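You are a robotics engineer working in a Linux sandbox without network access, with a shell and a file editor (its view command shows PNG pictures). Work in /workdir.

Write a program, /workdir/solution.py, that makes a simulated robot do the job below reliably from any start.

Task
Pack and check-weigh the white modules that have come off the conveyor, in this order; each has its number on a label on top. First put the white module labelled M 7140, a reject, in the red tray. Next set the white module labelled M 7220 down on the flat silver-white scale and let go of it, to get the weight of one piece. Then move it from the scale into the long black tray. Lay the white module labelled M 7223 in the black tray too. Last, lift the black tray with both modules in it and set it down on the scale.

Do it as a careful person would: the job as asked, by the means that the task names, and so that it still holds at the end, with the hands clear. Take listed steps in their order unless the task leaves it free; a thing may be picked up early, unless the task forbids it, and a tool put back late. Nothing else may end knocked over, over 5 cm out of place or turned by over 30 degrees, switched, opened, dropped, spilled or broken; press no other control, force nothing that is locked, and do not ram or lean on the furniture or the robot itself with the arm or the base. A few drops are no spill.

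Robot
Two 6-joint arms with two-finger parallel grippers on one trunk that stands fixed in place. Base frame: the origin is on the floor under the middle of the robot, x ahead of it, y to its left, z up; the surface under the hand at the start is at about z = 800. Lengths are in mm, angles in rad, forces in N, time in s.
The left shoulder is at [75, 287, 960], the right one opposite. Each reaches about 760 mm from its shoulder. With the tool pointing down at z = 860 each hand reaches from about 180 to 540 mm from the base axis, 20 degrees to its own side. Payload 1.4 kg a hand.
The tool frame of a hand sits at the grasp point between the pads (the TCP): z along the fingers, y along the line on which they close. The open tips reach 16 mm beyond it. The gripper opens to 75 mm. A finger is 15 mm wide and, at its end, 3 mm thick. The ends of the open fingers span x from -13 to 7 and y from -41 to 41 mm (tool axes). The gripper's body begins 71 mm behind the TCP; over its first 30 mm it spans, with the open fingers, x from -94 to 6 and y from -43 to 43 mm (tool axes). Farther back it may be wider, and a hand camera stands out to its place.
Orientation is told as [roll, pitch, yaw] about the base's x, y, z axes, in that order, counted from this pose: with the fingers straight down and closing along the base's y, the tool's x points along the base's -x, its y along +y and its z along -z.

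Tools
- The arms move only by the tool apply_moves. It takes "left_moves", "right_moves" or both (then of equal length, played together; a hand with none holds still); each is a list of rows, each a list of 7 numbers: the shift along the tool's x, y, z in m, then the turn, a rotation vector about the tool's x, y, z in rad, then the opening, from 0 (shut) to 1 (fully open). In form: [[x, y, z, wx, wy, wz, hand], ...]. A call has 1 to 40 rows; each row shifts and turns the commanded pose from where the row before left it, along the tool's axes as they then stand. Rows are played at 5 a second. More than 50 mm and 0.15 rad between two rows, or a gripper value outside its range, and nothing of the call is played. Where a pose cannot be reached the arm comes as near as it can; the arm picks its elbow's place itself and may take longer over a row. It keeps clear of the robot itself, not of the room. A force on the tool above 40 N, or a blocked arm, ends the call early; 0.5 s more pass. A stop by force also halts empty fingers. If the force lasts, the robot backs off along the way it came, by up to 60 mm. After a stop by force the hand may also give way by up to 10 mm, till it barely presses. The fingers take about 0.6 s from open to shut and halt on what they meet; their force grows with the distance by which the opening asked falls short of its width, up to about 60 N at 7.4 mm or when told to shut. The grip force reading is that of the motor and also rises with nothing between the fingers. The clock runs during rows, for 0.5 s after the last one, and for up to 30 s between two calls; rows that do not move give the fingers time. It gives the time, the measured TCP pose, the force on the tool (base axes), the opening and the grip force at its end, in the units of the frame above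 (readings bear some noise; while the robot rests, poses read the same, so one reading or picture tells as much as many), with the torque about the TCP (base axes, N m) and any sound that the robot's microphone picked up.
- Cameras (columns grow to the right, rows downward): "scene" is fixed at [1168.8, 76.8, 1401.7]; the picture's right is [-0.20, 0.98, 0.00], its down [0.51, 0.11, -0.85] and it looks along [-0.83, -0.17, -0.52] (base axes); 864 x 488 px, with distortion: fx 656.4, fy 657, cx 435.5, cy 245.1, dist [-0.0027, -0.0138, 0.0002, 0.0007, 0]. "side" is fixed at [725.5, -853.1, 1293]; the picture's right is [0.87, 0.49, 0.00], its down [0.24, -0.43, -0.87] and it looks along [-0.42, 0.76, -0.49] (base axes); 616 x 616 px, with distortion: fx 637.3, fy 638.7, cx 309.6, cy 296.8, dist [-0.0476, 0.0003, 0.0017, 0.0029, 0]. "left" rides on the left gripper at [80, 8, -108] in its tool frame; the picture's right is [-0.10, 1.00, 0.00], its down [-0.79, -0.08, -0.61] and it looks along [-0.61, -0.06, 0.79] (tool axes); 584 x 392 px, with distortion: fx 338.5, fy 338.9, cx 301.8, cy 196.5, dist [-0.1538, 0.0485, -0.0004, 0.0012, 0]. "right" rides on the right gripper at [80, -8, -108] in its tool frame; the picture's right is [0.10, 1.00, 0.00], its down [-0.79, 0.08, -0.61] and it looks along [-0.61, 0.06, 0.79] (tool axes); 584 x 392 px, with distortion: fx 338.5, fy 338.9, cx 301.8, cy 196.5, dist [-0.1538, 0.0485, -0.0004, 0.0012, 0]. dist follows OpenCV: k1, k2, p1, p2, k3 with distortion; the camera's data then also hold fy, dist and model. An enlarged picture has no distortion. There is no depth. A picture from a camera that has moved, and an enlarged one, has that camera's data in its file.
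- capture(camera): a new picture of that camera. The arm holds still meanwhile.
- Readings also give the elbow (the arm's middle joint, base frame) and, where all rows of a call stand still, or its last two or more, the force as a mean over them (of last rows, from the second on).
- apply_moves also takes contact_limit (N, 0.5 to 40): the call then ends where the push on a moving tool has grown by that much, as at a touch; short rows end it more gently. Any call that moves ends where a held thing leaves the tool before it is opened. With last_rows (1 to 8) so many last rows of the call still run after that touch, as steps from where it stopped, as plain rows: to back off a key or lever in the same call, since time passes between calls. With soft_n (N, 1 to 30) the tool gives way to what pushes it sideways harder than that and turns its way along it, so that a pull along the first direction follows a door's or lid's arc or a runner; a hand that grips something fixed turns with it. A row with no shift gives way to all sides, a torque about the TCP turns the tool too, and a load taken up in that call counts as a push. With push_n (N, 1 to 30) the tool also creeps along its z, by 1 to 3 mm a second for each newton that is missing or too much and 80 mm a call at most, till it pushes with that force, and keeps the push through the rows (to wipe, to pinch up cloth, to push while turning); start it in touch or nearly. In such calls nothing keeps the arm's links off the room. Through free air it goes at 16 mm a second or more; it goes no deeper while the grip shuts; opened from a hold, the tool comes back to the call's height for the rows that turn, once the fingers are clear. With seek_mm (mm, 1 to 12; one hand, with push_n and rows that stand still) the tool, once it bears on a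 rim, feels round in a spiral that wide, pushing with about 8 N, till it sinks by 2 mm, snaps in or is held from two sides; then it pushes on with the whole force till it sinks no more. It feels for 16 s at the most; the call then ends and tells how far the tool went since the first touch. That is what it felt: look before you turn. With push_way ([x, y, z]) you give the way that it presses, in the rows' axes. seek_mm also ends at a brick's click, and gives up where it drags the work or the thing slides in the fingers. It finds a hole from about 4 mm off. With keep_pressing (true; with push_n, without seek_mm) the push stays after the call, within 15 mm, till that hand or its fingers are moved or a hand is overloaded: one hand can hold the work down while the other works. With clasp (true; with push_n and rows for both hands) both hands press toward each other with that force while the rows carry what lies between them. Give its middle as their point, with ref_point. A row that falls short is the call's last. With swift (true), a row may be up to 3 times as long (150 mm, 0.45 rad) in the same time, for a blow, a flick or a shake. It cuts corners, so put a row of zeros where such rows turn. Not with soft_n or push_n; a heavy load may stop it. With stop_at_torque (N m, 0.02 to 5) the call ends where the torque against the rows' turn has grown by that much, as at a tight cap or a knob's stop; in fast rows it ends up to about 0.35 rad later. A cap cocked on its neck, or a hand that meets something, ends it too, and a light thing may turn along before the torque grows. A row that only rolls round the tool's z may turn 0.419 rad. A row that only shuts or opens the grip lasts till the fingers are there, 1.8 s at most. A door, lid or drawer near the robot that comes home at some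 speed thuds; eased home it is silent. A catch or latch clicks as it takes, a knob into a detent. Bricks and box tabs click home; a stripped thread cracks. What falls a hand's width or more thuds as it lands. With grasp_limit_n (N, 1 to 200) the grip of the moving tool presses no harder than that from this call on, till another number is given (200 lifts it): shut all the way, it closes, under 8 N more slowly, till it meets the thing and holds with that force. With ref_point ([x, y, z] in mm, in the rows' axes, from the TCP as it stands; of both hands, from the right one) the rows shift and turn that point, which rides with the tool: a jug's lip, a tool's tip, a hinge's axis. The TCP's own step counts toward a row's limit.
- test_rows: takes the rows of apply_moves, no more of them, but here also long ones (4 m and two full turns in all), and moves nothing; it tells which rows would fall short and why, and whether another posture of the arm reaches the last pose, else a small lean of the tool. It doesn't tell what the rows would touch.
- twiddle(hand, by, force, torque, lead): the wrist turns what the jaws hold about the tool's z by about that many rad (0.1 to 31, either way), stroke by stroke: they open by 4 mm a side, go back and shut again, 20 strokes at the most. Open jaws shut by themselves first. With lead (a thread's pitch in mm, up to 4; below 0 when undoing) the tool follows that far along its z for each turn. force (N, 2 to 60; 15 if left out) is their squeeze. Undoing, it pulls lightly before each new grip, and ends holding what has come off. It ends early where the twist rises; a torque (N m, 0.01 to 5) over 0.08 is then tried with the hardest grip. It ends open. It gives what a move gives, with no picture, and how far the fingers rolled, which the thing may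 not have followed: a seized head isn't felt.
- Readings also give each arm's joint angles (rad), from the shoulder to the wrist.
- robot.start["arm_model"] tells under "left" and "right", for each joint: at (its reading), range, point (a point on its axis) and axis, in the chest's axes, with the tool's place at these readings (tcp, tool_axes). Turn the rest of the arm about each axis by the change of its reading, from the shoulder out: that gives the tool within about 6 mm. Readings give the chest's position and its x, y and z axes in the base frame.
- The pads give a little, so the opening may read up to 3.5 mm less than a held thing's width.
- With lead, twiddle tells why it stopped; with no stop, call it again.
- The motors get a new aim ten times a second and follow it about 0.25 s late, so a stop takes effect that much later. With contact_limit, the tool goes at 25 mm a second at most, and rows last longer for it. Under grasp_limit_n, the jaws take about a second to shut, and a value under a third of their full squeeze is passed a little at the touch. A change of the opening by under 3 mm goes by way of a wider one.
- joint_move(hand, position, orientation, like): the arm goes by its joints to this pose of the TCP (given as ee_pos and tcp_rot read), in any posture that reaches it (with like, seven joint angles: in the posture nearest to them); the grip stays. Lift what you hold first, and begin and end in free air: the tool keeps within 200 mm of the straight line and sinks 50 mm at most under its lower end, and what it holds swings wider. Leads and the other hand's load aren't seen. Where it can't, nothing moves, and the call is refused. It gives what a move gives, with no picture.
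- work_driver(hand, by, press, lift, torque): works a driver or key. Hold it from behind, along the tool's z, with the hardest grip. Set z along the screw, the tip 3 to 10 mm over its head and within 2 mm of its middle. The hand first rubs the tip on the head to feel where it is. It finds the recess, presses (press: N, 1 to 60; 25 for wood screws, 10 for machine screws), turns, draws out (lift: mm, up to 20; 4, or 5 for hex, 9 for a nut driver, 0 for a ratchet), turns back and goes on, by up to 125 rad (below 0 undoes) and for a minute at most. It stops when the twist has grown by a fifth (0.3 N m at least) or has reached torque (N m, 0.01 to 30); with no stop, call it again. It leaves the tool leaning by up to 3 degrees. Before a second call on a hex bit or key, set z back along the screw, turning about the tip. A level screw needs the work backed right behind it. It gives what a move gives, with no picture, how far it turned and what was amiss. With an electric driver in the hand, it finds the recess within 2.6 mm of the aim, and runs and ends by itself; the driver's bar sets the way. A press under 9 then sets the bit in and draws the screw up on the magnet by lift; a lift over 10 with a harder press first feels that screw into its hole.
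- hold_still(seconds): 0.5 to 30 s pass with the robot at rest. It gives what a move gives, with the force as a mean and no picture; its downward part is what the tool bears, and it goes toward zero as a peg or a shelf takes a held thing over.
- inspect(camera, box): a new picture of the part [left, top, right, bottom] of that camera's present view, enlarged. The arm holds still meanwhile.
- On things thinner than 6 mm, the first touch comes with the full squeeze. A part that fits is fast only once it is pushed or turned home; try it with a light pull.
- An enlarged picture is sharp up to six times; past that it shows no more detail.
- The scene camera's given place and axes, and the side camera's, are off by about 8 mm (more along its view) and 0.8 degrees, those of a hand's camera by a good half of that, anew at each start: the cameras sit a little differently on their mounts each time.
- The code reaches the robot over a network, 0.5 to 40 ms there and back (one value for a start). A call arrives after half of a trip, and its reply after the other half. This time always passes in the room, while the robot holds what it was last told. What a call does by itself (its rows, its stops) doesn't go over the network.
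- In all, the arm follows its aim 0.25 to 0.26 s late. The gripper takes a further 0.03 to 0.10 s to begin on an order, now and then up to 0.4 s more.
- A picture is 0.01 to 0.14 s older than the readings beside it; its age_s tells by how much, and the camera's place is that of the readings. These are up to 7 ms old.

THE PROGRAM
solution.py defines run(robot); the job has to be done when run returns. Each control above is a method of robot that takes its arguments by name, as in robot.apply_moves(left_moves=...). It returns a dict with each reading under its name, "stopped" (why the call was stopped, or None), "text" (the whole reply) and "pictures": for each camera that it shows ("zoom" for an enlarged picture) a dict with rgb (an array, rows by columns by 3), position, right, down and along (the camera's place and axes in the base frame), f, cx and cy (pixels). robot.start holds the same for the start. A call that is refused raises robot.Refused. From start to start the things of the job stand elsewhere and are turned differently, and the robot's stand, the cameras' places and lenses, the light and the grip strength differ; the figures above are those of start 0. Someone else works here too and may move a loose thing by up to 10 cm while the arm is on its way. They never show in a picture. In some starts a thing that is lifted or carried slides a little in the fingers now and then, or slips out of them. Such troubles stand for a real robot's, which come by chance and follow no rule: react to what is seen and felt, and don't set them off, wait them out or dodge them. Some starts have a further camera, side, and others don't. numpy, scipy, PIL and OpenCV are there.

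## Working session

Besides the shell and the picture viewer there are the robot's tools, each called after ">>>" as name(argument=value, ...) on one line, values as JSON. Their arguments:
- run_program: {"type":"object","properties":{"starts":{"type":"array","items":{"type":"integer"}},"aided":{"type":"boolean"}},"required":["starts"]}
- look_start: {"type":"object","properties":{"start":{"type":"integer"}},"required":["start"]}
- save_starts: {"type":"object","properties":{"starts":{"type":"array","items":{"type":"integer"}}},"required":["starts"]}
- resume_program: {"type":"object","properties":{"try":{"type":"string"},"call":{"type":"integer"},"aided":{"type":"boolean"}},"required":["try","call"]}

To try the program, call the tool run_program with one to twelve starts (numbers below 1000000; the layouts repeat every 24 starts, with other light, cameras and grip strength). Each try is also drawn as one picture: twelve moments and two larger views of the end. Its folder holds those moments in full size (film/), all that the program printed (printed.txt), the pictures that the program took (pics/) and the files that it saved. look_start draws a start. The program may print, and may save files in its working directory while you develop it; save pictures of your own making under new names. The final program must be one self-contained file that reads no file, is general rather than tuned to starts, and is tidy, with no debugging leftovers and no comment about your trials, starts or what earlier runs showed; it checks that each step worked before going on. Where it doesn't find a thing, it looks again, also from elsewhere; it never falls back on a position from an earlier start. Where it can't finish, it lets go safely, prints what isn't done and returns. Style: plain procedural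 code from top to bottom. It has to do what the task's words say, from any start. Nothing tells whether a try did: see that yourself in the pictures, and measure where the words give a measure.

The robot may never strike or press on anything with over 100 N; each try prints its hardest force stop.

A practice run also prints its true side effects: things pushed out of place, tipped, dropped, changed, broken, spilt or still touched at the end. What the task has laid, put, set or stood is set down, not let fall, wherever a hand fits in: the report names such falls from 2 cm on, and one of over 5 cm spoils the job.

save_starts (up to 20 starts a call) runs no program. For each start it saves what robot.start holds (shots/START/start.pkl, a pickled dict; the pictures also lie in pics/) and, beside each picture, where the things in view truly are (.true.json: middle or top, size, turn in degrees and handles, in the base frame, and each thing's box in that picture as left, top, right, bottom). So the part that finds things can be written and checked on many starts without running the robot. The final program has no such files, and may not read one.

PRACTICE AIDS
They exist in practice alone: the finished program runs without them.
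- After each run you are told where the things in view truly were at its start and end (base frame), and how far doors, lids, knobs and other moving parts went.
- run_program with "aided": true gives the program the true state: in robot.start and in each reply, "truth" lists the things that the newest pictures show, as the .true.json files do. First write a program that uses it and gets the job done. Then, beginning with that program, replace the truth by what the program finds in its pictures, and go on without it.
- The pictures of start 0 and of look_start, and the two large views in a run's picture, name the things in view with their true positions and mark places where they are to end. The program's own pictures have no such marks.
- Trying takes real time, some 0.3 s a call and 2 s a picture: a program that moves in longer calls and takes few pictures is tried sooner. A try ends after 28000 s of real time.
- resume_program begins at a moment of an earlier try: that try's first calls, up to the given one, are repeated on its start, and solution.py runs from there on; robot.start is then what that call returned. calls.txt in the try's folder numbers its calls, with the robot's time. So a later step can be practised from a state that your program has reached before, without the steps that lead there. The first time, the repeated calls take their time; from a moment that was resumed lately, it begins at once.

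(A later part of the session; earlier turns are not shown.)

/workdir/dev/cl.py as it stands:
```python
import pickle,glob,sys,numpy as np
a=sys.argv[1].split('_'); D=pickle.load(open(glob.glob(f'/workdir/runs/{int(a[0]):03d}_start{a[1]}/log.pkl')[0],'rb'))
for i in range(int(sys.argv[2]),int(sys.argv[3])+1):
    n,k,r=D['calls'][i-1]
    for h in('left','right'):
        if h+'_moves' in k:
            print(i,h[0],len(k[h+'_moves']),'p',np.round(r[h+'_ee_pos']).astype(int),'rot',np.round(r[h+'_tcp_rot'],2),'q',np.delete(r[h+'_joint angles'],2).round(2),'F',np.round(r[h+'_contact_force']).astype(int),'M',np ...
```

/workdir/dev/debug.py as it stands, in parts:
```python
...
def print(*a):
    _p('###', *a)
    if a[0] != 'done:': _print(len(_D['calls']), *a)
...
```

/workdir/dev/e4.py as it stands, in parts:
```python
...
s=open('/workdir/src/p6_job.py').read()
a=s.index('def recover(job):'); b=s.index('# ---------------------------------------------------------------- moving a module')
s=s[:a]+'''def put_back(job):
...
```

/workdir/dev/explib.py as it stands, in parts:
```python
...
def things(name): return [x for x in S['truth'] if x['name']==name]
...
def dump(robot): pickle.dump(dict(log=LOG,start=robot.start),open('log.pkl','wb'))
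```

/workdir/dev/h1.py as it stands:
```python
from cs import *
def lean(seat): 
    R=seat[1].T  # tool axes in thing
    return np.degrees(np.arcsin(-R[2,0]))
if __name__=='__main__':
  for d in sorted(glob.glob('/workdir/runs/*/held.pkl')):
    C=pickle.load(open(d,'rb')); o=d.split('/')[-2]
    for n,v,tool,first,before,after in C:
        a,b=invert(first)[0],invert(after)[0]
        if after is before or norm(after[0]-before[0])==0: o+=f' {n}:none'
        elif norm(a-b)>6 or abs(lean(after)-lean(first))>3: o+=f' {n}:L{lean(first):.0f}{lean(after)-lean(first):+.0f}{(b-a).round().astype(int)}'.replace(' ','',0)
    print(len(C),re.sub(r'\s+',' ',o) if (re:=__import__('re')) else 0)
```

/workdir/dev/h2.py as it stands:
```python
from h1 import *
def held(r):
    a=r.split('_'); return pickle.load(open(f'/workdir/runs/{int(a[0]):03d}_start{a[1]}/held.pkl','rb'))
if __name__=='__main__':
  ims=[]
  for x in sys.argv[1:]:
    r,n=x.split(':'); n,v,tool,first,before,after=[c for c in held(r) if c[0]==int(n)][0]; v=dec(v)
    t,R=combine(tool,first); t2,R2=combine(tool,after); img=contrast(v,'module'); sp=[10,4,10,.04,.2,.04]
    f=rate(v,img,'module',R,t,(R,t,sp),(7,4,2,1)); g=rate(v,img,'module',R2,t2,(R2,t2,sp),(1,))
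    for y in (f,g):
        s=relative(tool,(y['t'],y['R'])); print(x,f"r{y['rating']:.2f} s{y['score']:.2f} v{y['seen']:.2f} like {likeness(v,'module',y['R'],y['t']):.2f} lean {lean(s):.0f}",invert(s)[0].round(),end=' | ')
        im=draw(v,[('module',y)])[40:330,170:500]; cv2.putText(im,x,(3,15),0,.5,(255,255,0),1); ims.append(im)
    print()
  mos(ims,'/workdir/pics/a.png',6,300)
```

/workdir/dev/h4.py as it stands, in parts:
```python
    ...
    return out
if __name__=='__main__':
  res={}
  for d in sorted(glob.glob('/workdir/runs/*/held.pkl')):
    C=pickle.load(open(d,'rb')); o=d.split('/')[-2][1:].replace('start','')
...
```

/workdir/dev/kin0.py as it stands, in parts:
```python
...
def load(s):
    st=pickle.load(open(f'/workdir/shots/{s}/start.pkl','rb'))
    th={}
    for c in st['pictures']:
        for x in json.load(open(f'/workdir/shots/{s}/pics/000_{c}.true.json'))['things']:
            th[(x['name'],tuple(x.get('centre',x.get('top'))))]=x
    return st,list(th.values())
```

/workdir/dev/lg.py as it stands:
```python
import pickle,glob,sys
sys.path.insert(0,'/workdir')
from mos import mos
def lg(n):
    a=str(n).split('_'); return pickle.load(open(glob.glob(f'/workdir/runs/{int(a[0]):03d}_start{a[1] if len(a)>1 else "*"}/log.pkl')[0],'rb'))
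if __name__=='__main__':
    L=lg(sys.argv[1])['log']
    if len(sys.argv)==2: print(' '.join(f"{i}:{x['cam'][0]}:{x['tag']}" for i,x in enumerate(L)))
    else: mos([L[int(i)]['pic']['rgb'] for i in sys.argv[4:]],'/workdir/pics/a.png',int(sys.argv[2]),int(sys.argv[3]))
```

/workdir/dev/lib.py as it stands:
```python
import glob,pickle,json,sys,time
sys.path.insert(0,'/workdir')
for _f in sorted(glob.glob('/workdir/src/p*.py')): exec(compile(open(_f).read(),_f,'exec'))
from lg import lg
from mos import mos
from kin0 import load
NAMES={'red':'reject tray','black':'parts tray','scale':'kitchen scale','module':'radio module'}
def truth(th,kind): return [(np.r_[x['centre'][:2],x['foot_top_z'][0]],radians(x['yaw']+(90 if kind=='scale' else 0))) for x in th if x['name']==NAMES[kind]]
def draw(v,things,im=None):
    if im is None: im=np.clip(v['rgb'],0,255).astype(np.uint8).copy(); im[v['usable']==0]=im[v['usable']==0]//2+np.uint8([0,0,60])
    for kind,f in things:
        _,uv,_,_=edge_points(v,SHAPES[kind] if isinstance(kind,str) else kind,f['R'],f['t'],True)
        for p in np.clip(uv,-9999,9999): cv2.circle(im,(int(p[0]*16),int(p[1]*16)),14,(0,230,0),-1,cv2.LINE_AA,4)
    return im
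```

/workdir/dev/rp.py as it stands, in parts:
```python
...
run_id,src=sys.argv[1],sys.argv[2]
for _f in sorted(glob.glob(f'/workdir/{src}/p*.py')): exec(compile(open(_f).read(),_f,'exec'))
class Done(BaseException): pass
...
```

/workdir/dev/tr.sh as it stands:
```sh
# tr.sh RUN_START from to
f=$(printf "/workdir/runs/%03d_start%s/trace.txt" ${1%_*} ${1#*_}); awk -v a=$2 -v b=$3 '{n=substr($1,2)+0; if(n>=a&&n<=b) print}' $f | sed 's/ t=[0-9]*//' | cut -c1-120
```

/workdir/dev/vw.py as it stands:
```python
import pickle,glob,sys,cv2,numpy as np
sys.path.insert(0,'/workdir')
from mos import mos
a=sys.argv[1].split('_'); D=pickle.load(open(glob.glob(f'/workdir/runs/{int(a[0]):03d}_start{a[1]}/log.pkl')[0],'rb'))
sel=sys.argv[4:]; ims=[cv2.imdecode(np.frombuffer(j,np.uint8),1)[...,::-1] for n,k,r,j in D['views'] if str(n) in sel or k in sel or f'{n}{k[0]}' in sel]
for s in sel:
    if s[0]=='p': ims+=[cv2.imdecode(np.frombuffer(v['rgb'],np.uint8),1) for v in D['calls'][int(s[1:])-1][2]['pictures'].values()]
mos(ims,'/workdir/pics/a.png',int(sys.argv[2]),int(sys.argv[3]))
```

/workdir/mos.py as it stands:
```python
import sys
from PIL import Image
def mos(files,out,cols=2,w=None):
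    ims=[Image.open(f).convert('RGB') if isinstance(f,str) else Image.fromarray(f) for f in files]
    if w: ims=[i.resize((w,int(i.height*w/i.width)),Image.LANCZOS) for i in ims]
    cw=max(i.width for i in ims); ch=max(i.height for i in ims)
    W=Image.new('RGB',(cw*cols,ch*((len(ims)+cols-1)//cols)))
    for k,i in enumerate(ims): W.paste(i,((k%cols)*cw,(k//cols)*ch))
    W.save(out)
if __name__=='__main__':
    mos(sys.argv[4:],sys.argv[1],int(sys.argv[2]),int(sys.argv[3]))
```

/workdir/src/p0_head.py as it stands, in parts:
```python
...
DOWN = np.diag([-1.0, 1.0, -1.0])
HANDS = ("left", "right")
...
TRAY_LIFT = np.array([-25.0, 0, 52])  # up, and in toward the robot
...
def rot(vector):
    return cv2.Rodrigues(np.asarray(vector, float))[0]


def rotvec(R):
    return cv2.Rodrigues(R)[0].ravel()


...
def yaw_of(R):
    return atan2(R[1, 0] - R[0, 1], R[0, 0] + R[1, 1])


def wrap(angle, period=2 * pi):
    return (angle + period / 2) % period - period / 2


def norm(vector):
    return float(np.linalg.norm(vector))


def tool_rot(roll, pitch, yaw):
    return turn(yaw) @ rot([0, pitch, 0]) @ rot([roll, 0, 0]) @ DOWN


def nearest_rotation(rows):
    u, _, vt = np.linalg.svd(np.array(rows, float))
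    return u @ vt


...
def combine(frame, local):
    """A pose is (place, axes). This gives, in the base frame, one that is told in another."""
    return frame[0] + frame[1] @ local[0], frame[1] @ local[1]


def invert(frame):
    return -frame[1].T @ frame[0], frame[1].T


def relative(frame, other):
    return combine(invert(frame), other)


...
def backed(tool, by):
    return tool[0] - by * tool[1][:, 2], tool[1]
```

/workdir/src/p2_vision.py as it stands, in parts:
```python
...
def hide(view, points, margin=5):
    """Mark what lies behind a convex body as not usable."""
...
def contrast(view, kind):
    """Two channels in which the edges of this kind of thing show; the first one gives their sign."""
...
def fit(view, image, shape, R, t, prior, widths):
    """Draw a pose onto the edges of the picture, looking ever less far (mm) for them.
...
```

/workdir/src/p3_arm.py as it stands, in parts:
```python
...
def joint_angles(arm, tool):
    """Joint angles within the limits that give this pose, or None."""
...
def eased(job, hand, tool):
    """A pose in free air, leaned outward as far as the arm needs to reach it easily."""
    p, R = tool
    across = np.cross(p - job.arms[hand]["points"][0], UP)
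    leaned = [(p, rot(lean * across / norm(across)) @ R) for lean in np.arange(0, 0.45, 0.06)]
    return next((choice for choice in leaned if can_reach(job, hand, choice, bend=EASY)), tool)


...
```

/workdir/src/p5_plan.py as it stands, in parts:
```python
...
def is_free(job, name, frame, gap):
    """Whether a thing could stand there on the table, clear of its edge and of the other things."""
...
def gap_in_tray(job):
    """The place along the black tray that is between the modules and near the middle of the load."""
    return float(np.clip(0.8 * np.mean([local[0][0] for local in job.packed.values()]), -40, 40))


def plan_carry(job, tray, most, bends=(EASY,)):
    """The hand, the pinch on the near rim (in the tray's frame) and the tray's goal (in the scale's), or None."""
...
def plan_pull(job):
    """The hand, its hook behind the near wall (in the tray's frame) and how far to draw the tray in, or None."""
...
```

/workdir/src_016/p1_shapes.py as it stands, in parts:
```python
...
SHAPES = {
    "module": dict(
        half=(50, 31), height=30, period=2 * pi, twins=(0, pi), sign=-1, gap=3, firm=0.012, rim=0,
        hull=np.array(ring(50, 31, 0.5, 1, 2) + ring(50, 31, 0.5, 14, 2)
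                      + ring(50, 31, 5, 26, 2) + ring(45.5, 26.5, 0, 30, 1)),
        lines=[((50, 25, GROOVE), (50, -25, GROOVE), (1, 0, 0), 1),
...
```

```bash
cd /workdir/dev && cp -r ../src ../src_018 && sh tr.sh 18_51 105 190; echo; sh tr.sh 18_69 10 60
```

```text
[107] module 7220 r0.63 s0.63 v1.00 tilt [0.8, 0.8]
[107]    -> 7220 [551, 302, 821] -3 
[110] module 7220 r0.60 s0.60 v1.00 tilt [-0.9, -0.8]
[110]    -> 7220 [553, 303, 818] -4 
[112] hold 7220 61.3 tool in thing [-14.6, 0.0, 21.2]
[116] seat [-16.2, 0.3, 21.8] lean 39.7 w 61.3 z 870.6
[120] seat [-6.1, 0.4, 18.4] lean 40.7 w 61.3 z 876.3
[120] place black r0.31 s0.59 v0.57 tilt [0.3, -0.4] shift [7, 9, -4]
[120]    -> black [627, 3, 799] 86 
[124] seat [-4.0, 0.6, 18.1] lean 40.5 w 61.3 z 864.5
[124] place black r0.56 s0.80 v0.27 tilt [0.7, -0.2] shift [3, 6, 1]
[124]    -> black [631, 9, 800] 86 
[130] touch 9.4 xy [8, -4] F [-1.8, 0.6, 0.7]
[130]    -> 7220 [644, 79, 816] -4 
[134] module 7220 r0.74 s0.74 v1.00 tilt [0.3, -0.1]
[134]    -> 7220 [654, 75, 804] -7 
[134] place black r0.53 s0.67 v0.57 tilt [0.5, -0.7] shift [7, -6, -1]
[134]    -> black [637, 3, 799] 84 
[134] ### done: lay M 7220 in the black tray
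[138] place black r0.46 s0.70 v0.76 tilt [-2.4, 1.6] shift [-12, 9, -5]
[138]    -> black [630, 17, 802] 94 
[138] PICK 7223 right lean 40 [-30, 0, 22]
[142] module 7223 r0.74 s0.74 v1.00 tilt [0.2, 1.4]
[142]    -> 7223 [501, -72, 800] -11 
[145] module 7223 r0.68 s0.68 v1.00 tilt [0.0, -0.7]
[145]    -> 7223 [500, -75, 799] -11 
[148] module 7223 r0.69 s0.69 v1.00 tilt [-0.1, -0.0]
[148]    -> 7223 [500, -76, 799] -11 
[150] hold 7223 61.1 tool in thing [-31.4, 0.0, 24.5]
[154] seat [-29.6, -0.1, 23.6] lean 40.4 w 61.1 z 875.0
[158] seat [-29.4, -0.2, 23.7] lean 40.5 w 61.1 z 875.1
[158] place black r0.38 s0.63 v0.44 tilt [-0.0, -0.1] shift [4, -11, 1]
[158]    -> black [634, 6, 803] 93 
[161] seat [-29.2, 0.2, 23.7] lean 40.5 w 61.1 z 876.0
[161] place black r0.47 s0.85 v0.19 tilt [-0.3, -0.2] shift [0, -3, 2]
[161]    -> black [634, 3, 805] 93 
[169] touch -4.2 xy [3, 1] F [0.1, 0.6, 0.8]
[169]    -> 7223 [641, -72, 806] 3 
[173] module 7223 r0.73 s0.73 v1.00 tilt [0.1, -0.5]
[173]    -> 7223 [640, -65, 805] 3 
[173] place black r0.42 s0.68 v0.56 tilt [0.0, -0.7] shift [-2, 5, -1]
[173]    -> black [632, 8, 804] 94 
[173] ### done: lay M 7223 in the black tray
[178] place scale r0.74 s0.79 v0.81 tilt [-2.8, -0.3] shift [-3, -17, 1]
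[178]    -> scale [530, 296, 796] -5 
[181] place black r0.50 s0.68 v0.75 tilt [2.5, 0.5] shift [2, -10, -2]
[181]    -> black [635, -8, 803] 84 
[181] ### setback: no hand reaches the rim of the black tray
[185] place scale r0.68 s0.77 v0.66 tilt [-2.2, -0.3] shift [2, -4, 0]
[185]    -> scale [532, 298, 796] -5 
[188] place black r0.54 s0.70 v0.77 tilt [2.0, 0.2] shift [0, 6, -1]
[188]    -> black [635, -6, 803] 84 
[188] ### setback: no hand reaches the rim of the black tray

[11]    -> 7140 [469, -86, 800] -96 
[11] spot side ['7140']
[11] ### done: find the modules, the trays and the scale
[14] place red r0.69 s0.71 v0.89 tilt [-1.7, 2.5] shift [-12, 4, -1]
[14]    -> red [589, -180, 804] 97 
[14] PICK 7140 right lean 25 [16, 0, 22]
[17] module 7140 r0.81 s0.81 v1.00 tilt [1.1, -1.4]
[17]    -> 7140 [484, -88, 794] -95 
[20] module 7140 r0.82 s0.82 v1.00 tilt [0.1, 0.0]
[20]    -> 7140 [484, -87, 794] -95 
[22] ### setback: the fingers did not get round module M 7140
[27] place red r0.70 s0.74 v0.85 tilt [-1.3, 1.3] shift [-3, 0, -2]
[27]    -> red [589, -177, 805] 100 
[27] PICK 7140 right lean 25 [16, 0, 22]
[31] module 7140 r0.83 s0.83 v1.00 tilt [1.4, -1.8]
[31]    -> 7140 [479, -87, 794] -103 
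[34] module 7140 r0.80 s0.80 v1.00 tilt [-0.1, 0.4]
[34]    -> 7140 [481, -86, 794] -103 
[37] module 7140 r0.81 s0.81 v1.00 tilt [-0.3, -0.0]
[37]    -> 7140 [482, -88, 795] -103 
[40] module 7140 r0.81 s0.81 v1.00 tilt [0.2, -0.1]
[40]    -> 7140 [482, -89, 794] -103 
[42] ### setback: the fingers did not get round module M 7140
[47] place red r0.72 s0.75 v0.87 tilt [-1.3, 1.4] shift [-3, -6, -3]
[47]    -> red [589, -180, 804] 100 
[47] PICK 7140 right lean 25 [16, 0, 22]
[51] module 7140 r0.80 s0.80 v1.00 tilt [1.0, -1.1]
[51]    -> 7140 [475, -86, 795] -101 
[54] module 7140 r0.81 s0.81 v1.00 tilt [0.4, -0.1]
[54]    -> 7140 [475, -85, 794] -101 
[56] hold 7140 61.2 tool in thing [14.8, 0.0, 20.8]
[60] seat [16.8, 0.0, 25.7] lean 27.9 w 61.2 z 864.1
```

```bash
cd /workdir/dev && sh tr.sh 18_69 135 160; echo; sh tr.sh 18_69 215 294; echo; sh tr.sh 18_26 140 165
```

```text
[136] module 7220 r0.69 s0.69 v1.00 tilt [0.3, 0.3]
[136]    -> 7220 [551, 429, 821] 179 
[139] module 7220 r0.71 s0.71 v1.00 tilt [0.1, 0.1]
[139]    -> 7220 [550, 429, 821] 180 
[141] hold 7220 61.4 tool in thing [14.6, 0.0, 23.9]
[145] seat [14.4, -0.4, 22.3] lean 29.9 w 61.4 z 879.5
[146] ### setback: stopped in row 14 (left hand): the held thing left the tool; the commanded pose is now the measured o
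[147]    -> 7220 [583, 305, 818] -179 
[153] place black r0.77 s0.75 v0.85 tilt [0.3, 0.0] shift [0, 1, -1]
[153]    -> black [648, 136, 810] 93 
[153] PICK 7220 left lean 30 [16, 0, 22]
[156] module 7220 r0.77 s0.78 v0.97 tilt [0.2, -1.7]
[156]    -> 7220 [559, 360, 822] 180 
[159] module 7220 r0.73 s0.73 v1.00 tilt [0.8, 0.5]
[159]    -> 7220 [557, 361, 823] 180 

[224] touch -1.0 xy [8, -3] F [-7.8, 3.5, 0.1]
[224]    -> 7223 [662, 53, 816] 3 
[228] module 7223 r0.74 s0.74 v1.00 tilt [-0.2, -0.2]
[228]    -> 7223 [656, 51, 815] 3 
[228] place black r0.47 s0.70 v0.50 tilt [-0.1, -0.3] shift [-2, -4, 0]
[228]    -> black [648, 128, 811] 93 
[228] ### done: lay M 7223 in the black tray
[231] place scale r0.75 s0.80 v0.83 tilt [2.9, -0.9] shift [0, 9, -2]
[231]    -> scale [533, 433, 797] 0 
[234] place black r0.63 s0.68 v0.80 tilt [-2.4, 0.5] shift [-1, 0, -3]
[234]    -> black [647, 133, 809] 93 
[234] PINCH left lean 7 [-1, 64, 22]
[236] ### setback: stopped in row 6 (left hand): the force on the tool passed its limit at 40 N (the readings are from a
[241] place scale r0.73 s0.80 v0.74 tilt [2.6, -0.4] shift [0, 6, 0]
[241]    -> scale [532, 433, 796] 0 
[244] place black r0.62 s0.68 v0.81 tilt [-2.6, 0.5] shift [-1, -5, -1]
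[244]    -> black [647, 133, 808] 93 
[244] PINCH left lean 7 [-1, 64, 22]
[247] place black r0.56 s0.63 v0.58 tilt [-0.6, -1.3] shift [2, 5, 3]
[247]    -> black [646, 139, 809] 93 
[251] place black r0.54 s0.62 v0.51 tilt [0.2, 0.2] shift [1, 0, -1]
[251]    -> black [648, 139, 808] 93 
[259] touch -4.7 xy [1, 0] F [1.2, -0.4, 1.7]
[260] hold black 3.6 tool in thing [-1.5, 64.0, 18.1]
[264] seat [-1.5, 64.0, 18.1] lean 7.0 w 3.6 z 873.6
[268] seat [-1.5, 64.0, 18.1] lean 7.0 w 3.6 z 873.9
[268] place scale r0.56 s0.73 v0.40 tilt [2.1, 0.8] shift [-1, 5, 8]
[268]    -> scale [530, 438, 804] 1 
[276] touch 0.4 xy [4, 3] F [-1.7, -1.8, 0.5]
[276]    -> black [553, 441, 818] 90 
[281] place scale r0.62 s0.75 v0.52 tilt [2.5, 1.8] shift [1, 0, -9]
[281]    -> scale [536, 432, 798] 0 
[285] place black r0.65 s0.67 v0.80 tilt [0.3, -1.1] shift [5, -5, 6]
[285]    -> black [556, 435, 823] 90 
[289] module 7220 r0.73 s0.73 v0.99 tilt [0.6, -0.0]
[289]    -> 7220 [554, 516, 829] -180 
[289] place black r0.50 s0.57 v0.51 tilt [0.0, 0.2] shift [0, 7, 3]
[289]    -> black [555, 442, 825] 90 
[293] module 7223 r0.72 s0.73 v0.98 tilt [-0.8, 0.3]
[293]    -> 7223 [559, 350, 825] 1 
[293] place black r0.46 s0.59 v0.40 tilt [-0.4, -0.2] shift [-1, -12, 1]
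[293]    -> black [554, 430, 826] 91 
[293] ### done: set the black tray on the scale

[140] module 7220 r0.68 s0.68 v1.00 tilt [0.1, 0.1]
[140]    -> 7220 [594, 21, 828] -180 
[140] place black r0.58 s0.65 v0.57 tilt [0.5, -1.0] shift [-3, -1, -2]
[140]    -> black [597, -53, 824] 91 
[140] ### done: lay M 7220 in the black tray
[144] place black r0.63 s0.76 v0.67 tilt [-1.3, -0.6] shift [5, 25, -29]
[144]    -> black [601, -25, 796] 93 
[144] PICK 7223 right lean 30 [16, 0, 22]
[147] module 7223 r0.77 s0.77 v1.00 tilt [1.4, -0.0]
[147]    -> 7223 [448, -27, 796] -100 
[150] module 7223 NONE
[154]    -> 7223 [462, 26, 800] -102 
[154] spot scene ['7223']
[154] ### setback: module M 7223 was not where it had been
[158] place black r0.65 s0.76 v0.79 tilt [-2.0, 0.5] shift [-1, -3, -1]
[158]    -> black [601, -23, 799] 92 
[158] PICK 7223 right lean 30 [16, 0, 22]
[162] module 7223 r0.75 s0.75 v1.00 tilt [1.8, -0.5]
[162]    -> 7223 [449, 35, 798] -101 
[165] module 7223 r0.79 s0.79 v1.00 tilt [0.5, 0.0]
[165]    -> 7223 [450, 38, 797] -100 
```

```bash
cd /workdir/dev && cat > rq.py <<'EOF'
# replay a logged run with given source up to call N, then stop inside function F; exposes job
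import sys,glob,pickle,builtins
def replay(run_id,s,src,upto):
    G={}
    for _f in sorted(glob.glob(f'/workdir/{src}/p*.py')): exec(compile(open(_f).read(),_f,'exec'),G)
    import numpy as np,cv2
    class Done(BaseException): pass
    class Rob:
        class Refused(Exception): pass
        def __init__(s,D): s.D=D; s.start=D['start']; s.n=0
        def __getattr__(s,n):
            def f(**k):
                if s.n>=upto or s.n>=len(s.D['calls']) or s.D['calls'][s.n][0]!=n: raise Done()
                r=dict(s.D['calls'][s.n][2]); s.n+=1
                if r.get('pictures'): r['pictures']={c:dict(v,rgb=cv2.imdecode(np.frombuffer(v['rgb'],np.uint8),1)) for c,v in r['pictures'].items()}
                return r
            return f
    D=pickle.load(open(f'/workdir/runs/{int(run_id):03d}_start{s}/log.pkl','rb')); rob=Rob(D); sv=G['survey']
    G['survey']=lambda job:(G.update(job=job),sv(job)); G['print']=lambda *a:0
    try: G['run'](rob)
    except Done: pass
    job=G['job']; job.robot=None; job.reading={k:v for k,v in job.reading.items() if k!='pictures'}
    pickle.dump(job,open(f'/workdir/dev/job_{run_id}_{s}_{upto}.pkl','wb')); print(rob.n)
if __name__=='__main__': replay(sys.argv[1],sys.argv[2],sys.argv[3],int(sys.argv[4]))
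EOF
(python3 rq.py 18 51 src_018 181 & python3 rq.py 18 69 src_018 234; wait); cat > d16.py <<'EOF'
from lib import *
for f in sys.argv[1:]:
    job=pickle.load(open(f,'rb'))
    print({k:(v[0].round().tolist(),round(np.degrees(yaw_of(v[1])))) for k,v in job.things.items()},job.front,list(job.packed))
    t,R=job.things['black']
    print([is_free(job,'black',(t-[d,0,0],R),6) for d in (0,15,30,45,60)],plan_pull(job))
EOF
python3 d16.py job_18_51_181.pkl job_18_69_234.pkl; python3 cl.py 18_69 14 24; python3 cl.py 18_69 232 238; python3 vw.py 18_69 4 440 17 20 40 54
```

```text
181
234
{'black': ([635.0, -8.0, 803.0], 84), '7220': ([652.0, 64.0, 807.0], -7), '7223': ([631.0, -82.0, 805.0], -6), 'red': ([605.0, -274.0, 805.0], 92), 'scale': ([530.0, 296.0, 796.0], -5), '7140': ([608.0, -276.0, 802.0], -177)} 412.39936777635455 ['7220', '7223']
[True, True, True, True, True] None
{'black': ([647.0, 133.0, 809.0], 93), '7220': ([641.0, 208.0, 811.0], -177), '7223': ([655.0, 56.0, 813.0], 3), 'red': ([590.0, -177.0, 802.0], 100), 'scale': ([533.0, 433.0, 797.0], 0), '7140': ([593.0, -178.0, 800.0], -171)} 439.7295786780489 ['7220', '7223']
[True, True, True, True, True] ('left', (array([-0.99569913, 25.        , 26.        ]), array([[-4.65496642e-16,  1.00000000e+00,  2.14742431e-16],
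       [ 8.19152044e-01,  5.87480511e-17, -5.73576436e-01],
       [-5.73576436e-01,  9.44549739e-17, -8.19152044e-01]])), 15)
15 r 25 p [ 469 -139  908] rot [ 0.02 -0.4   1.46] q [ 0.32  0.6   1.32  1.06  1.2  -1.11] F [ 0 -1  2] M [-0. -0.  0.] w 75 
18 r 5 p [ 482 -121  853] rot [ 0.02 -0.42  1.47] q [ 0.34  0.71  1.36  0.91  1.18 -1.1 ] F [1 0 2] M [-0.1 -0.   0. ] w 75 
21 r 8 p [ 492 -100  836] rot [-0.04 -0.45  1.5 ] q [ 0.38  0.74  1.39  0.78  1.18 -1.07] F [-5 -4  8] M [-0.1 -0.2 -0. ] w 75 
22 r 4 p [494 -99 835] rot [-0.04 -0.45  1.5 ] q [ 0.38  0.75  1.37  0.78  1.18 -1.06] F [-4 -2 12] M [-0.1 -0.4 -0.1] w 75 
23 r 3 p [494 -99 835] rot [-0.04 -0.45  1.5 ] q [ 0.38  0.75  1.37  0.77  1.18 -1.06] F [-4 -2 13] M [-0.1 -0.4 -0.1] w 75 
24 r 9 p [ 468 -134  856] rot [ 0.11 -0.4   1.44] q [ 0.32  0.72  1.32  1.02  1.17 -1.13] F [ 0  1 -2] M [-0. -0.  0.] w 75 
232 l 18 p [552 127 931] rot [-0.   -0.48  0.06] q [0.37 0.77 0.97 0.96 1.76 0.39] F [-12   5  -3] M [-0.1 -0.1 -0.1] w 75 
235 l 33 p [581 118 934] rot [-0.2  -0.35  0.7 ] q [0.33 1.08 0.37 1.32 1.75 0.95] F [-9  3 -3] M [-0.2 -0.7 -0. ] w 41 
236 l 21 p [579 119 902] rot [-0.17 -0.28  0.79] q [0.32 1.14 0.37 1.34 1.74 1.06] F [-14   4  -5] M [-0.1 -0.2  0. ] w 41 STOP
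237 l 3 p [576 120 888] rot [-0.14 -0.27  0.78] q [0.32 1.15 0.41 1.33 1.74 1.06] F [-35  12 -11] M [-0.1 -0.5  0. ] w 41 
238 l 21 p [442 431 944] rot [-0.04 -0.08  0.01] q [-0.32  0.65  1.1   1.33  1.51 -0.31] F [-3 -1  0] M [-0.  -0.   0.1] w 41 
```

View /workdir/pics/a.png

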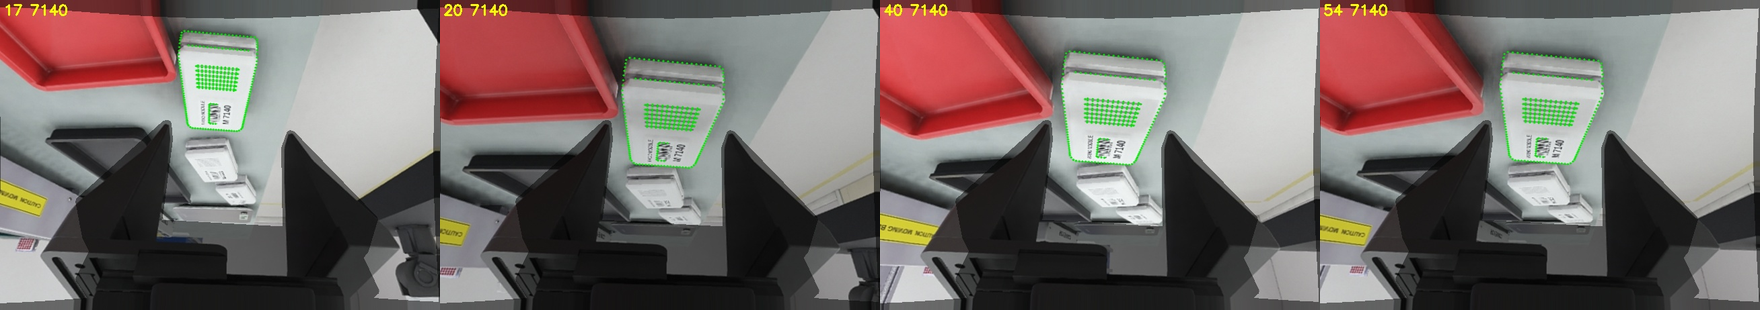

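```bash
cd /workdir/dev && cat > d17.py <<'EOF'
from lib import *
job=pickle.load(open('job_18_69_234.pkl','rb'))
tray=job.things['black']
for h in HANDS: print(h,np.degrees(rotvec(job.level[h])).round(1))
p=plan_carry(job,tray,25); print(p and p[0])
take=combine(tray,p[1]); a=job.arms[p[0]]
for T in (take,backed(take,90),(take[0]+TRAY_LIFT,take[1]),eased(job,p[0],backed(take,90))): print(T[0].round(),T[1][:,2].round(2),np.degrees(yaw_of(T[1]@DOWN)).round(),joint_angles(a,(T[0],job.level[p[0]].T@T[1])))
job=pickle.load(open('job_18_51_181.pkl','rb'))
t,R=tray=job.things['black']
for h in HANDS: print(h,np.degrees(rotvec(job.level[h])).round(1))
for d in (20,40,60,80,100,120): print(d,bool(plan_carry(job,(t-[d,0,0],R),20)),end=';')
inside = t + R @ [gap_in_tray(job), np.copysign(25, invert(tray)[0][1]), 26]; print(inside)
for h in HANDS:
  for lean in range(10,51,10):
    S=tool_rot(0,-radians(lean),wrap(yaw_of(R)+pi/2,pi))
    print(h,lean,[None if q is None else q.round(2)[2:4].tolist() for T in (inside+[0,0,45],inside,inside-[100,0,0],inside-[175,0,0]) for q in [joint_angles(job.arms[h],(T,job.level[h].T@S))]])
EOF
python3 d17.py; cat t9.py
```

```text
left [2.  2.9 0.1]
right [ 1.9 -2.3 -0. ]
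left
[583. 128. 831.] [ 0.12  0.01 -0.99] 93.0 [0.24537484 1.01139858 0.93768264 1.01712757 1.58597705 1.87068778]
[572. 128. 920.] [ 0.12  0.01 -0.99] 93.0 [0.25192114 0.94796245 0.70109997 1.31735264 1.58709739 1.87712025]
[558. 128. 883.] [ 0.12  0.01 -0.99] 93.0 [0.25794372 0.8462606  1.03468389 1.08544774 1.58814747 1.88306454]
[572. 128. 920.] [ 0.18 -0.01 -0.98] 93.0 [0.25054501 0.84757016 0.89937995 1.16006804 1.58261708 1.87758301]
left [-1.8 -0.8 -0. ]
right [ 4.9 -0.7  0.1]
20 False;40 False;60 False;80 True;100 True;120 True;[610.03807465  -5.36736118 828.82901988]
left 10 [None, None, None, [0.94, 1.09]]
left 20 [None, None, [0.63, 1.08], [1.26, 0.8]]
left 30 [None, None, [1.1, 0.68], [1.51, 0.52]]
left 40 [None, [0.55, 0.72], [1.4, 0.35], [1.72, 0.25]]
left 50 [[0.97, 0.39], [1.05, 0.26], [1.63, 0.03], [1.91, -0.04]]
right 10 [None, None, None, [0.93, 1.15]]
right 20 [None, None, [0.5, 1.21], [1.21, 0.9]]
right 30 [None, None, [1.0, 0.82], [1.43, 0.67]]
right 40 [None, None, [1.29, 0.52], [1.62, 0.44]]
right 50 [[0.78, 0.58], [0.88, 0.44], [1.51, 0.21], [1.78, 0.18]]
from t8 import *
for s,job,o in jobs():
    o=f'{s:2d} {job.things["black"][0][:2].round()}'
    t,R=job.things['black']
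    if not plan_carry(job,(t,R),25):
        p=plan_pull(job)
        if p:
            hook=combine((t,R),p[1]); o+=f' pull {p[0][0]} lean {np.degrees(tilt_of(hook[1]@DOWN)):.0f} b{bend(job,p[0],raised(hook,45)):.2f} by {p[2]}'; t=t-[p[2],0,0]
        else: o+=' NO PULL'
    p=plan_carry(job,(t,R),35,(EASY,FAIR,BARE))
    if p:
        take=combine((t,R),p[1]); put=combine(combine(job.things['scale'],p[2]),p[1])
        o+=f" | {p[0][0]} {round(np.degrees(np.arcsin(abs(p[1][1][0,2]))))} b{bend(job,p[0],take):.2f} {bend(job,p[0],(take[0]+TRAY_LIFT,take[1])):.2f} {bend(job,p[0],raised(put,36)):.2f}"
    print(o)
```

```bash
cd /workdir/dev && (python3 rp.py 18 src_018 51 26 34 53 & python3 rp.py 18 src_018 56 61 62 69; wait) && cat > h6.py <<'EOF'
from h2 import *
ims=[]
for x in sys.argv[1:]:
    r,n=x.split(':'); n,v,tool,first,before,after=[c for c in held(r) if c[0]==int(n)][0]; v=dec(v); img=contrast(v,'module')
    for seat in (None,first,after):
        if seat is None: im=np.clip(v['rgb'],0,255).astype(np.uint8)
        else:
            t,R=combine(tool,seat); f=fit(v,img,SHAPES['module'],R,t,(R,t,[1,1,1,.01,.01,.01]),(2,1)); im=draw(v,[('module',f)]); print(x,invert(seat)[0].round(),round(f['score'],2),round(f['seen'],2))
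        ims.append(cv2.resize(im[60:290,190:490],None,fx=2,fy=2,interpolation=cv2.INTER_CUBIC))
mos(ims,'/workdir/pics/a.png',3,520)
EOF
python3 h6.py 18_51:120 16_34:235; grep -h "seat\|hold" ../runs/018_*/trace.txt | sed 's/ t=[0-9]*//' | awk '/hold/{printf "\n%s %s %s%s%s |",$1,$3,$8,$9,$10} /seat/{printf " %s%s L%s",$3,$5,$7}' | grep -v black | awk 'NF>0' | cut -c1-150
```

```text
56 252 252 12
51 226 226 13
61 266 266 12
26 245 245 12
62 234 234 12
34 243 243 12
69 294 294 13
53 252 252 12
18_51:120 [-15.   0.  21.] 0.42 0.81
18_51:120 [-6.  0. 18.] 0.61 0.82
16_34:235 [30.  0. 21.] 0.33 0.8
16_34:235 [24.  1. 27.] 0.69 0.81
[27] 7140 [-0.4,0.0,20.6] | [-0.7,20.9] L15.1 [0.3,20.8] L15.1 [0.3,20.6] L15.0
[70] 7220 [-0.9,0.0,22.6] | [-0.3,22.9] L4.4 [-0.4,23.2] L4.6 [-0.2,23.1] L4.5
[114] 7220 [20.5,0.0,20.2] | [20.6,19.8] L29.7 [19.0,22.4] L30.3 [19.9,20.0] L30.0
[167] 7223 [17.4,-0.0,21.5] | [19.6,19.9] L29.7 [19.3,20.2] L29.7 [19.8,20.3] L29.6
[27] 7140 [-3.8,0.0,19.3] | [-2.7,19.4] L0.5 [-2.7,19.9] L0.2 [-2.8,19.0] L0.3
[72] 7220 [1.3,0.0,21.5] | [1.5,21.2] L0.4 [1.6,21.4] L0.3 [2.0,21.6] L0.4
[111] 7220 [-1.2,0.0,24.3] | [-0.7,22.2] L34.0 [-2.4,22.5] L35.7 [-1.8,22.5] L35.5
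[158] 7223 [30.3,0.0,22.7] | [31.2,19.9] L45.5 [31.2,20.8] L45.5 [30.7,20.8] L45.6
[33] 7140 [-0.3,0.0,24.0] | [1.6,23.5] L25.1 [1.6,23.5] L25.1 [1.6,23.7] L25.2 [1.6,23.6] L25.2
[77] 7220 [-1.5,0.0,23.5] | [-1.8,23.4] L14.7 [-0.9,22.9] L14.6 [-1.3,22.7] L14.8
[112] 7220 [-14.6,0.0,21.2] | [-16.2,21.8] L39.7 [-6.1,18.4] L40.7 [-4.0,18.1] L40.5
[150] 7223 [-31.4,0.0,24.5] | [-29.6,23.6] L40.4 [-29.4,23.7] L40.5 [-29.2,23.7] L40.5
[20] 7140 [0.8,0.0,22.6] | [1.3,22.1] L9.7 [1.3,22.6] L10.0 [1.2,22.3] L9.9
[63] 7220 [0.2,0.0,22.5] | [0.5,22.5] L4.9 [0.6,22.6] L5.0 [0.7,22.5] L4.9
[111] 7220 [13.9,0.0,22.8] | [12.8,21.7] L45.5 [12.8,21.7] L45.5 [12.4,22.6] L45.5
[146] 7223 [31.8,0.0,19.6] | [38.2,20.3] L38.9 [36.5,19.8] L39.0 [35.4,20.4] L39.4
[31] 7140 [1.9,0.0,22.4] | [1.8,22.7] L9.8 [1.4,24.9] L12.6 [1.6,24.7] L12.8
[71] 7220 [2.2,0.0,22.1] | [3.1,22.7] L9.7 [3.0,22.6] L9.8 [3.3,22.8] L9.8
[110] 7220 [27.9,0.0,23.2] | [28.4,22.1] L40.7 [28.7,22.3] L40.6 [27.9,21.8] L40.5
[148] 7223 [-32.3,0.0,17.6] | [-31.5,16.9] L39.6 [-31.4,17.2] L39.6 [-31.0,17.0] L39.7
[26] 7140 [-1.1,0.0,25.4] | [-0.0,24.8] L0.1 [-1.1,25.3] L0.3 [-0.4,24.6] L0.3
[69] 7220 [0.5,0.0,23.1] | [0.6,23.6] L4.9 [0.7,23.4] L5.1 [0.7,23.6] L5.1
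[113] 7220 [28.8,0.0,23.3] | [30.7,23.3] L44.6 [30.6,23.7] L44.6 [30.7,23.3] L44.7
[155] 7223 [-14.9,-0.0,21.8] | [-13.9,20.9] L30.4 [-13.6,21.0] L30.5 [-13.9,20.6] L30.4
[25] 7140 [-0.7,0.0,23.3] | [-0.5,23.6] L30.0 [-0.6,23.7] L30.0 [-0.4,23.6] L30.0
[62] 7220 [0.2,0.0,20.5] | [1.6,20.2] L15.0 [1.6,20.4] L15.0 [1.6,20.6] L15.1
[100] 7220 [0.6,0.0,23.4] | [1.3,21.7] L34.6 [-0.6,21.4] L35.0 [-0.4,21.7] L35.0
[142] 7223 [30.3,0.0,22.2] | [30.9,22.0] L43.3 [32.1,21.6] L45.0 [33.1,21.3] L44.9
[56] 7140 [14.8,0.0,20.8] | [16.8,25.7] L27.9 [16.5,25.5] L27.9 [16.8,25.7] L27.9
[102] 7220 [0.3,0.0,19.1] | [-3.3,17.9] L11.1 [-4.4,22.3] L6.6 [-4.4,23.7] L4.8
[141] 7220 [14.6,0.0,23.9] | [14.4,22.3] L29.9
[167] 7220 [16.6,-0.0,23.3] | [10.7,45.8] L28.3 [13.2,47.4] L27.4 [13.5,46.3] L27.4
[201] 7223 [-32.4,0.0,19.7] | [-34.0,16.6] L40.0 [-33.5,17.5] L40.3 [-33.9,17.8] L40.2
```

View /workdir/pics/a.png

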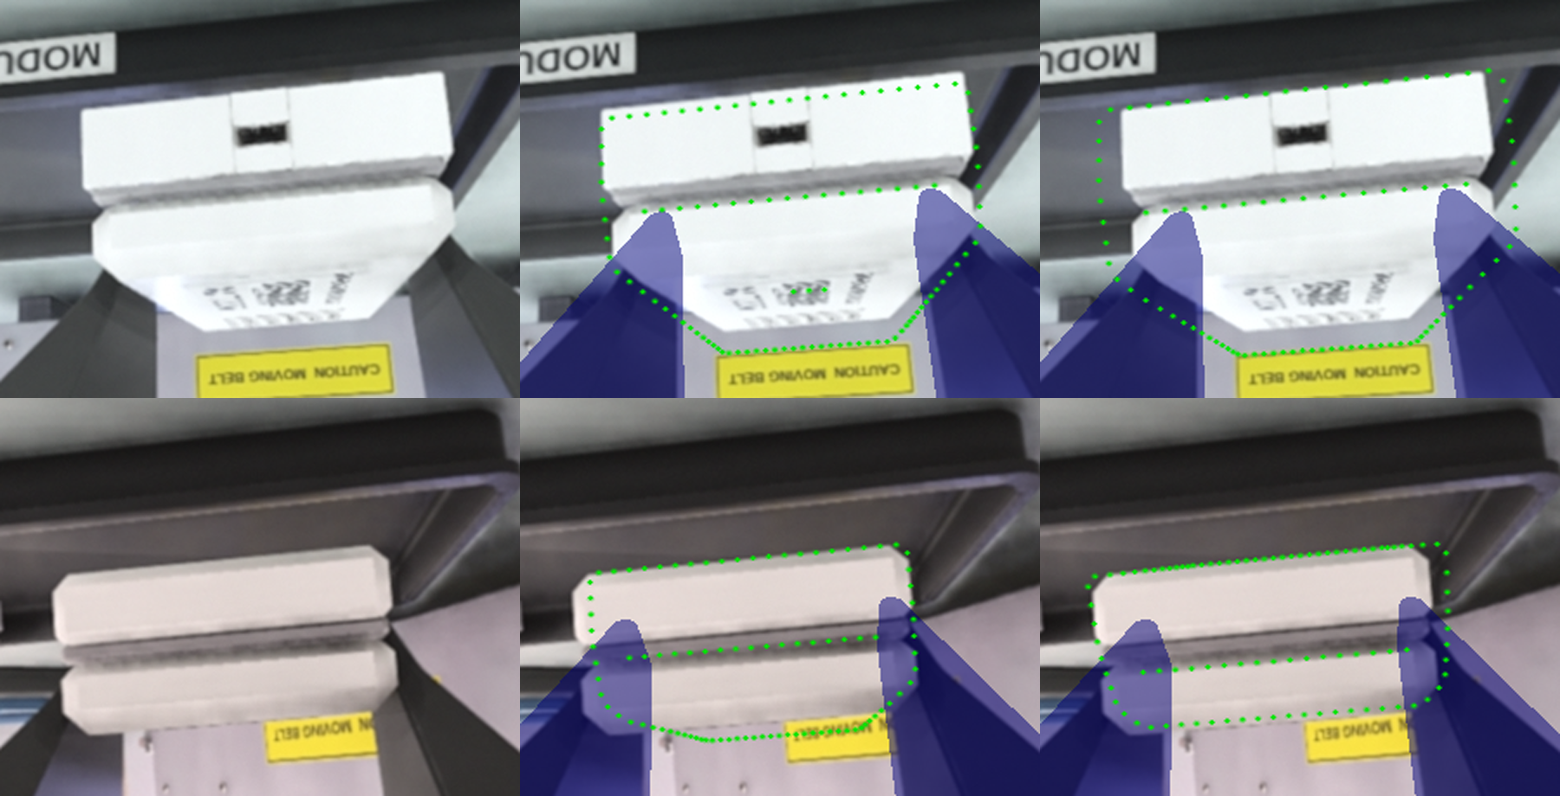

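```bash
cd /workdir/dev && cat > h7.py <<'EOF'
from h2 import *
from multiprocessing import Pool
cv2.setNumThreads(1)
def squared(seat):
    t,R=seat
    return t*[1,0,1], nearest_rotation(R*[[1,0,1],[0,1,0],[1,0,1]])
def unmask(v,tool):
    u=np.ones_like(v['usable']); u[:30]=v['usable'][:30]; u[:,:30]=0;u[:,-30:]=0
    v=dict(v,usable=u); hide(v,np.array([(x,y,z) for x in (-90,5) for y in (-46,46) for z in (-54,-75)])@tool[1].T+tool[0],4); return v
def refit(view,tool,seat,sp,swings,pen):
    t,R=combine(tool,seat); image,best,rb=contrast(view,'module'),.1,0
    for swing,along,sunk in product(swings,(0,-12,12),(0,-7,7,14,21)):
        S=rot(swing*tool[1][:,1]); start=S@R,tool[0]+S@(t+R@[along,0,-sunk]-tool[0])
        f=fit(view,image,SHAPES['module'],*start,(*start,sp),(7,4,2,1)); r=f['score']*f['seen']**.3
        c=r-.5*norm(rotvec(f['R']@R.T))-pen*norm(f['t']-t)
        if r>.3 and c>best: seat,best,rb=relative(tool,(f['t'],f['R'])),c,r
    return seat,rb
def one(d):
    C=pickle.load(open(d,'rb')); o=d.split('/')[-2][1:].replace('start',''); last=None; out=[]; rs=[]
    for n,v,tool,first,before,after in C:
        if last is None or norm(last[0]-first[0])>0: seat=squared(first); b=invert(seat)[0]; out.append([f'{o}:{n} ({b[0]:.0f},{b[2]:.0f})L{lean(seat):.0f}',0,b,lean(seat)])
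        last=first; seat,r=refit(unmask(dec(v),tool),tool,seat,[6,3,6,.02,.1,.02],(0,-.1,.1,-.25,.25),.008); a=invert(seat)[0]; e=out[-1]; rs.append(r)
        e[0]+=f' | r{r:.2f} {a[0]-e[2][0]:.0f},{a[1]:.0f},{a[2]-e[2][2]:.0f} {lean(seat)-e[3]:+.0f}'; e[1]=max(e[1],norm((a-e[2])[::2])>5.5,r<.45,abs(lean(seat)-e[3])>5)
    return out,rs
if __name__=='__main__':
    R=Pool(2).map(one,sorted(glob.glob('/workdir/runs/*/held.pkl')))
    for out,rs in R:
        for e in out:
            if e[1]: print(e[0][:170])
    rs=sum((r for _,r in R),[]); print(len(rs),sum(len(o) for o,_ in R),np.percentile(rs,[2,10,50]))
EOF
time python3 h7.py
```

```text
13_3:131 (-4,19)L40 | r0.46 -13,1,22 +15
13_3:211 (-32,21)L35 | r0.68 2,-0,21 -1 | r0.72 3,-0,22 -1 | r0.71 2,-0,21 -0
16_26:238 (-5,27)L36 | r0.81 14,-0,-1 -2 | r0.78 14,-0,-1 -2 | r0.76 14,-0,-1 -2 | r0.77 14,-0,-1 -2 | r0.79 14,-0,-1 -2 | r0.77 14,-0,-1 -2
16_29:144 (30,22)L40 | r0.68 -3,-1,5 -4 | r0.82 -8,-0,3 -3 | r0.83 -8,-0,3 -3
16_34:164 (31,23)L45 | r0.56 -1,0,-2 +0 | r0.67 -1,0,-3 +1 | r0.71 -2,0,-3 +1 | r0.66 0,1,-2 +0 | r0.69 -2,1,-3 +1 | r0.63 -5,-0,-3 +1 | r0.70 -3,-0,-3 +1 | r0.65 0,1,-2 
16_34:231 (30,21)L45 | r0.57 -2,-1,-2 +1 | r0.58 2,1,-1 +5 | r0.63 1,1,-1 +5 | r0.59 1,1,-1 +6 | r0.63 1,0,-1 +6
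16_34:422 (30,27)L45 | r0.52 -1,1,-1 -0 | r0.62 -6,0,-2 +2 | r0.66 -6,0,-2 +2 | r0.64 -7,0,-2 +2 | r0.67 -6,0,-2 +2 | r0.65 -6,-0,-2 +2 | r0.64 -6,-0,-2 +4 | r0.65 -7,-0,
16_34:488 (29,22)L45 | r0.44 1,1,-2 +6 | r0.53 0,1,-2 +6 | r0.56 -0,1,-2 +6
16_40:27 (-2,25)L15 | r0.79 -2,0,21 -1 | r0.84 -2,0,21 -1 | r0.85 -3,0,21 -1
16_40:77 (-0,20)L10 | r0.76 0,0,3 -2 | r0.64 -2,0,2 -3 | r0.80 1,0,7 -5
18_51:116 (-15,21)L40 | r0.56 -3,1,1 -0 | r0.72 -1,0,4 +3 | r0.65 -3,0,5 +6
18_53:150 (32,20)L39 | r0.60 7,-1,1 -1 | r0.71 4,0,-0 -0 | r0.78 2,1,-1 +0
18_69:106 (0,19)L15 | r0.73 -4,-0,1 -3 | r0.77 -5,0,3 -8 | r0.78 -5,0,4 -10
18_69:171 (17,23)L30 | r0.74 -6,-0,22 -1 | r0.79 -4,0,24 -2 | r0.79 -4,0,24 -2
353 107 [0.53435863 0.63573695 0.7602922 ]
real	1m35.665s
user	2m54.790s
sys	0m1.715s
```

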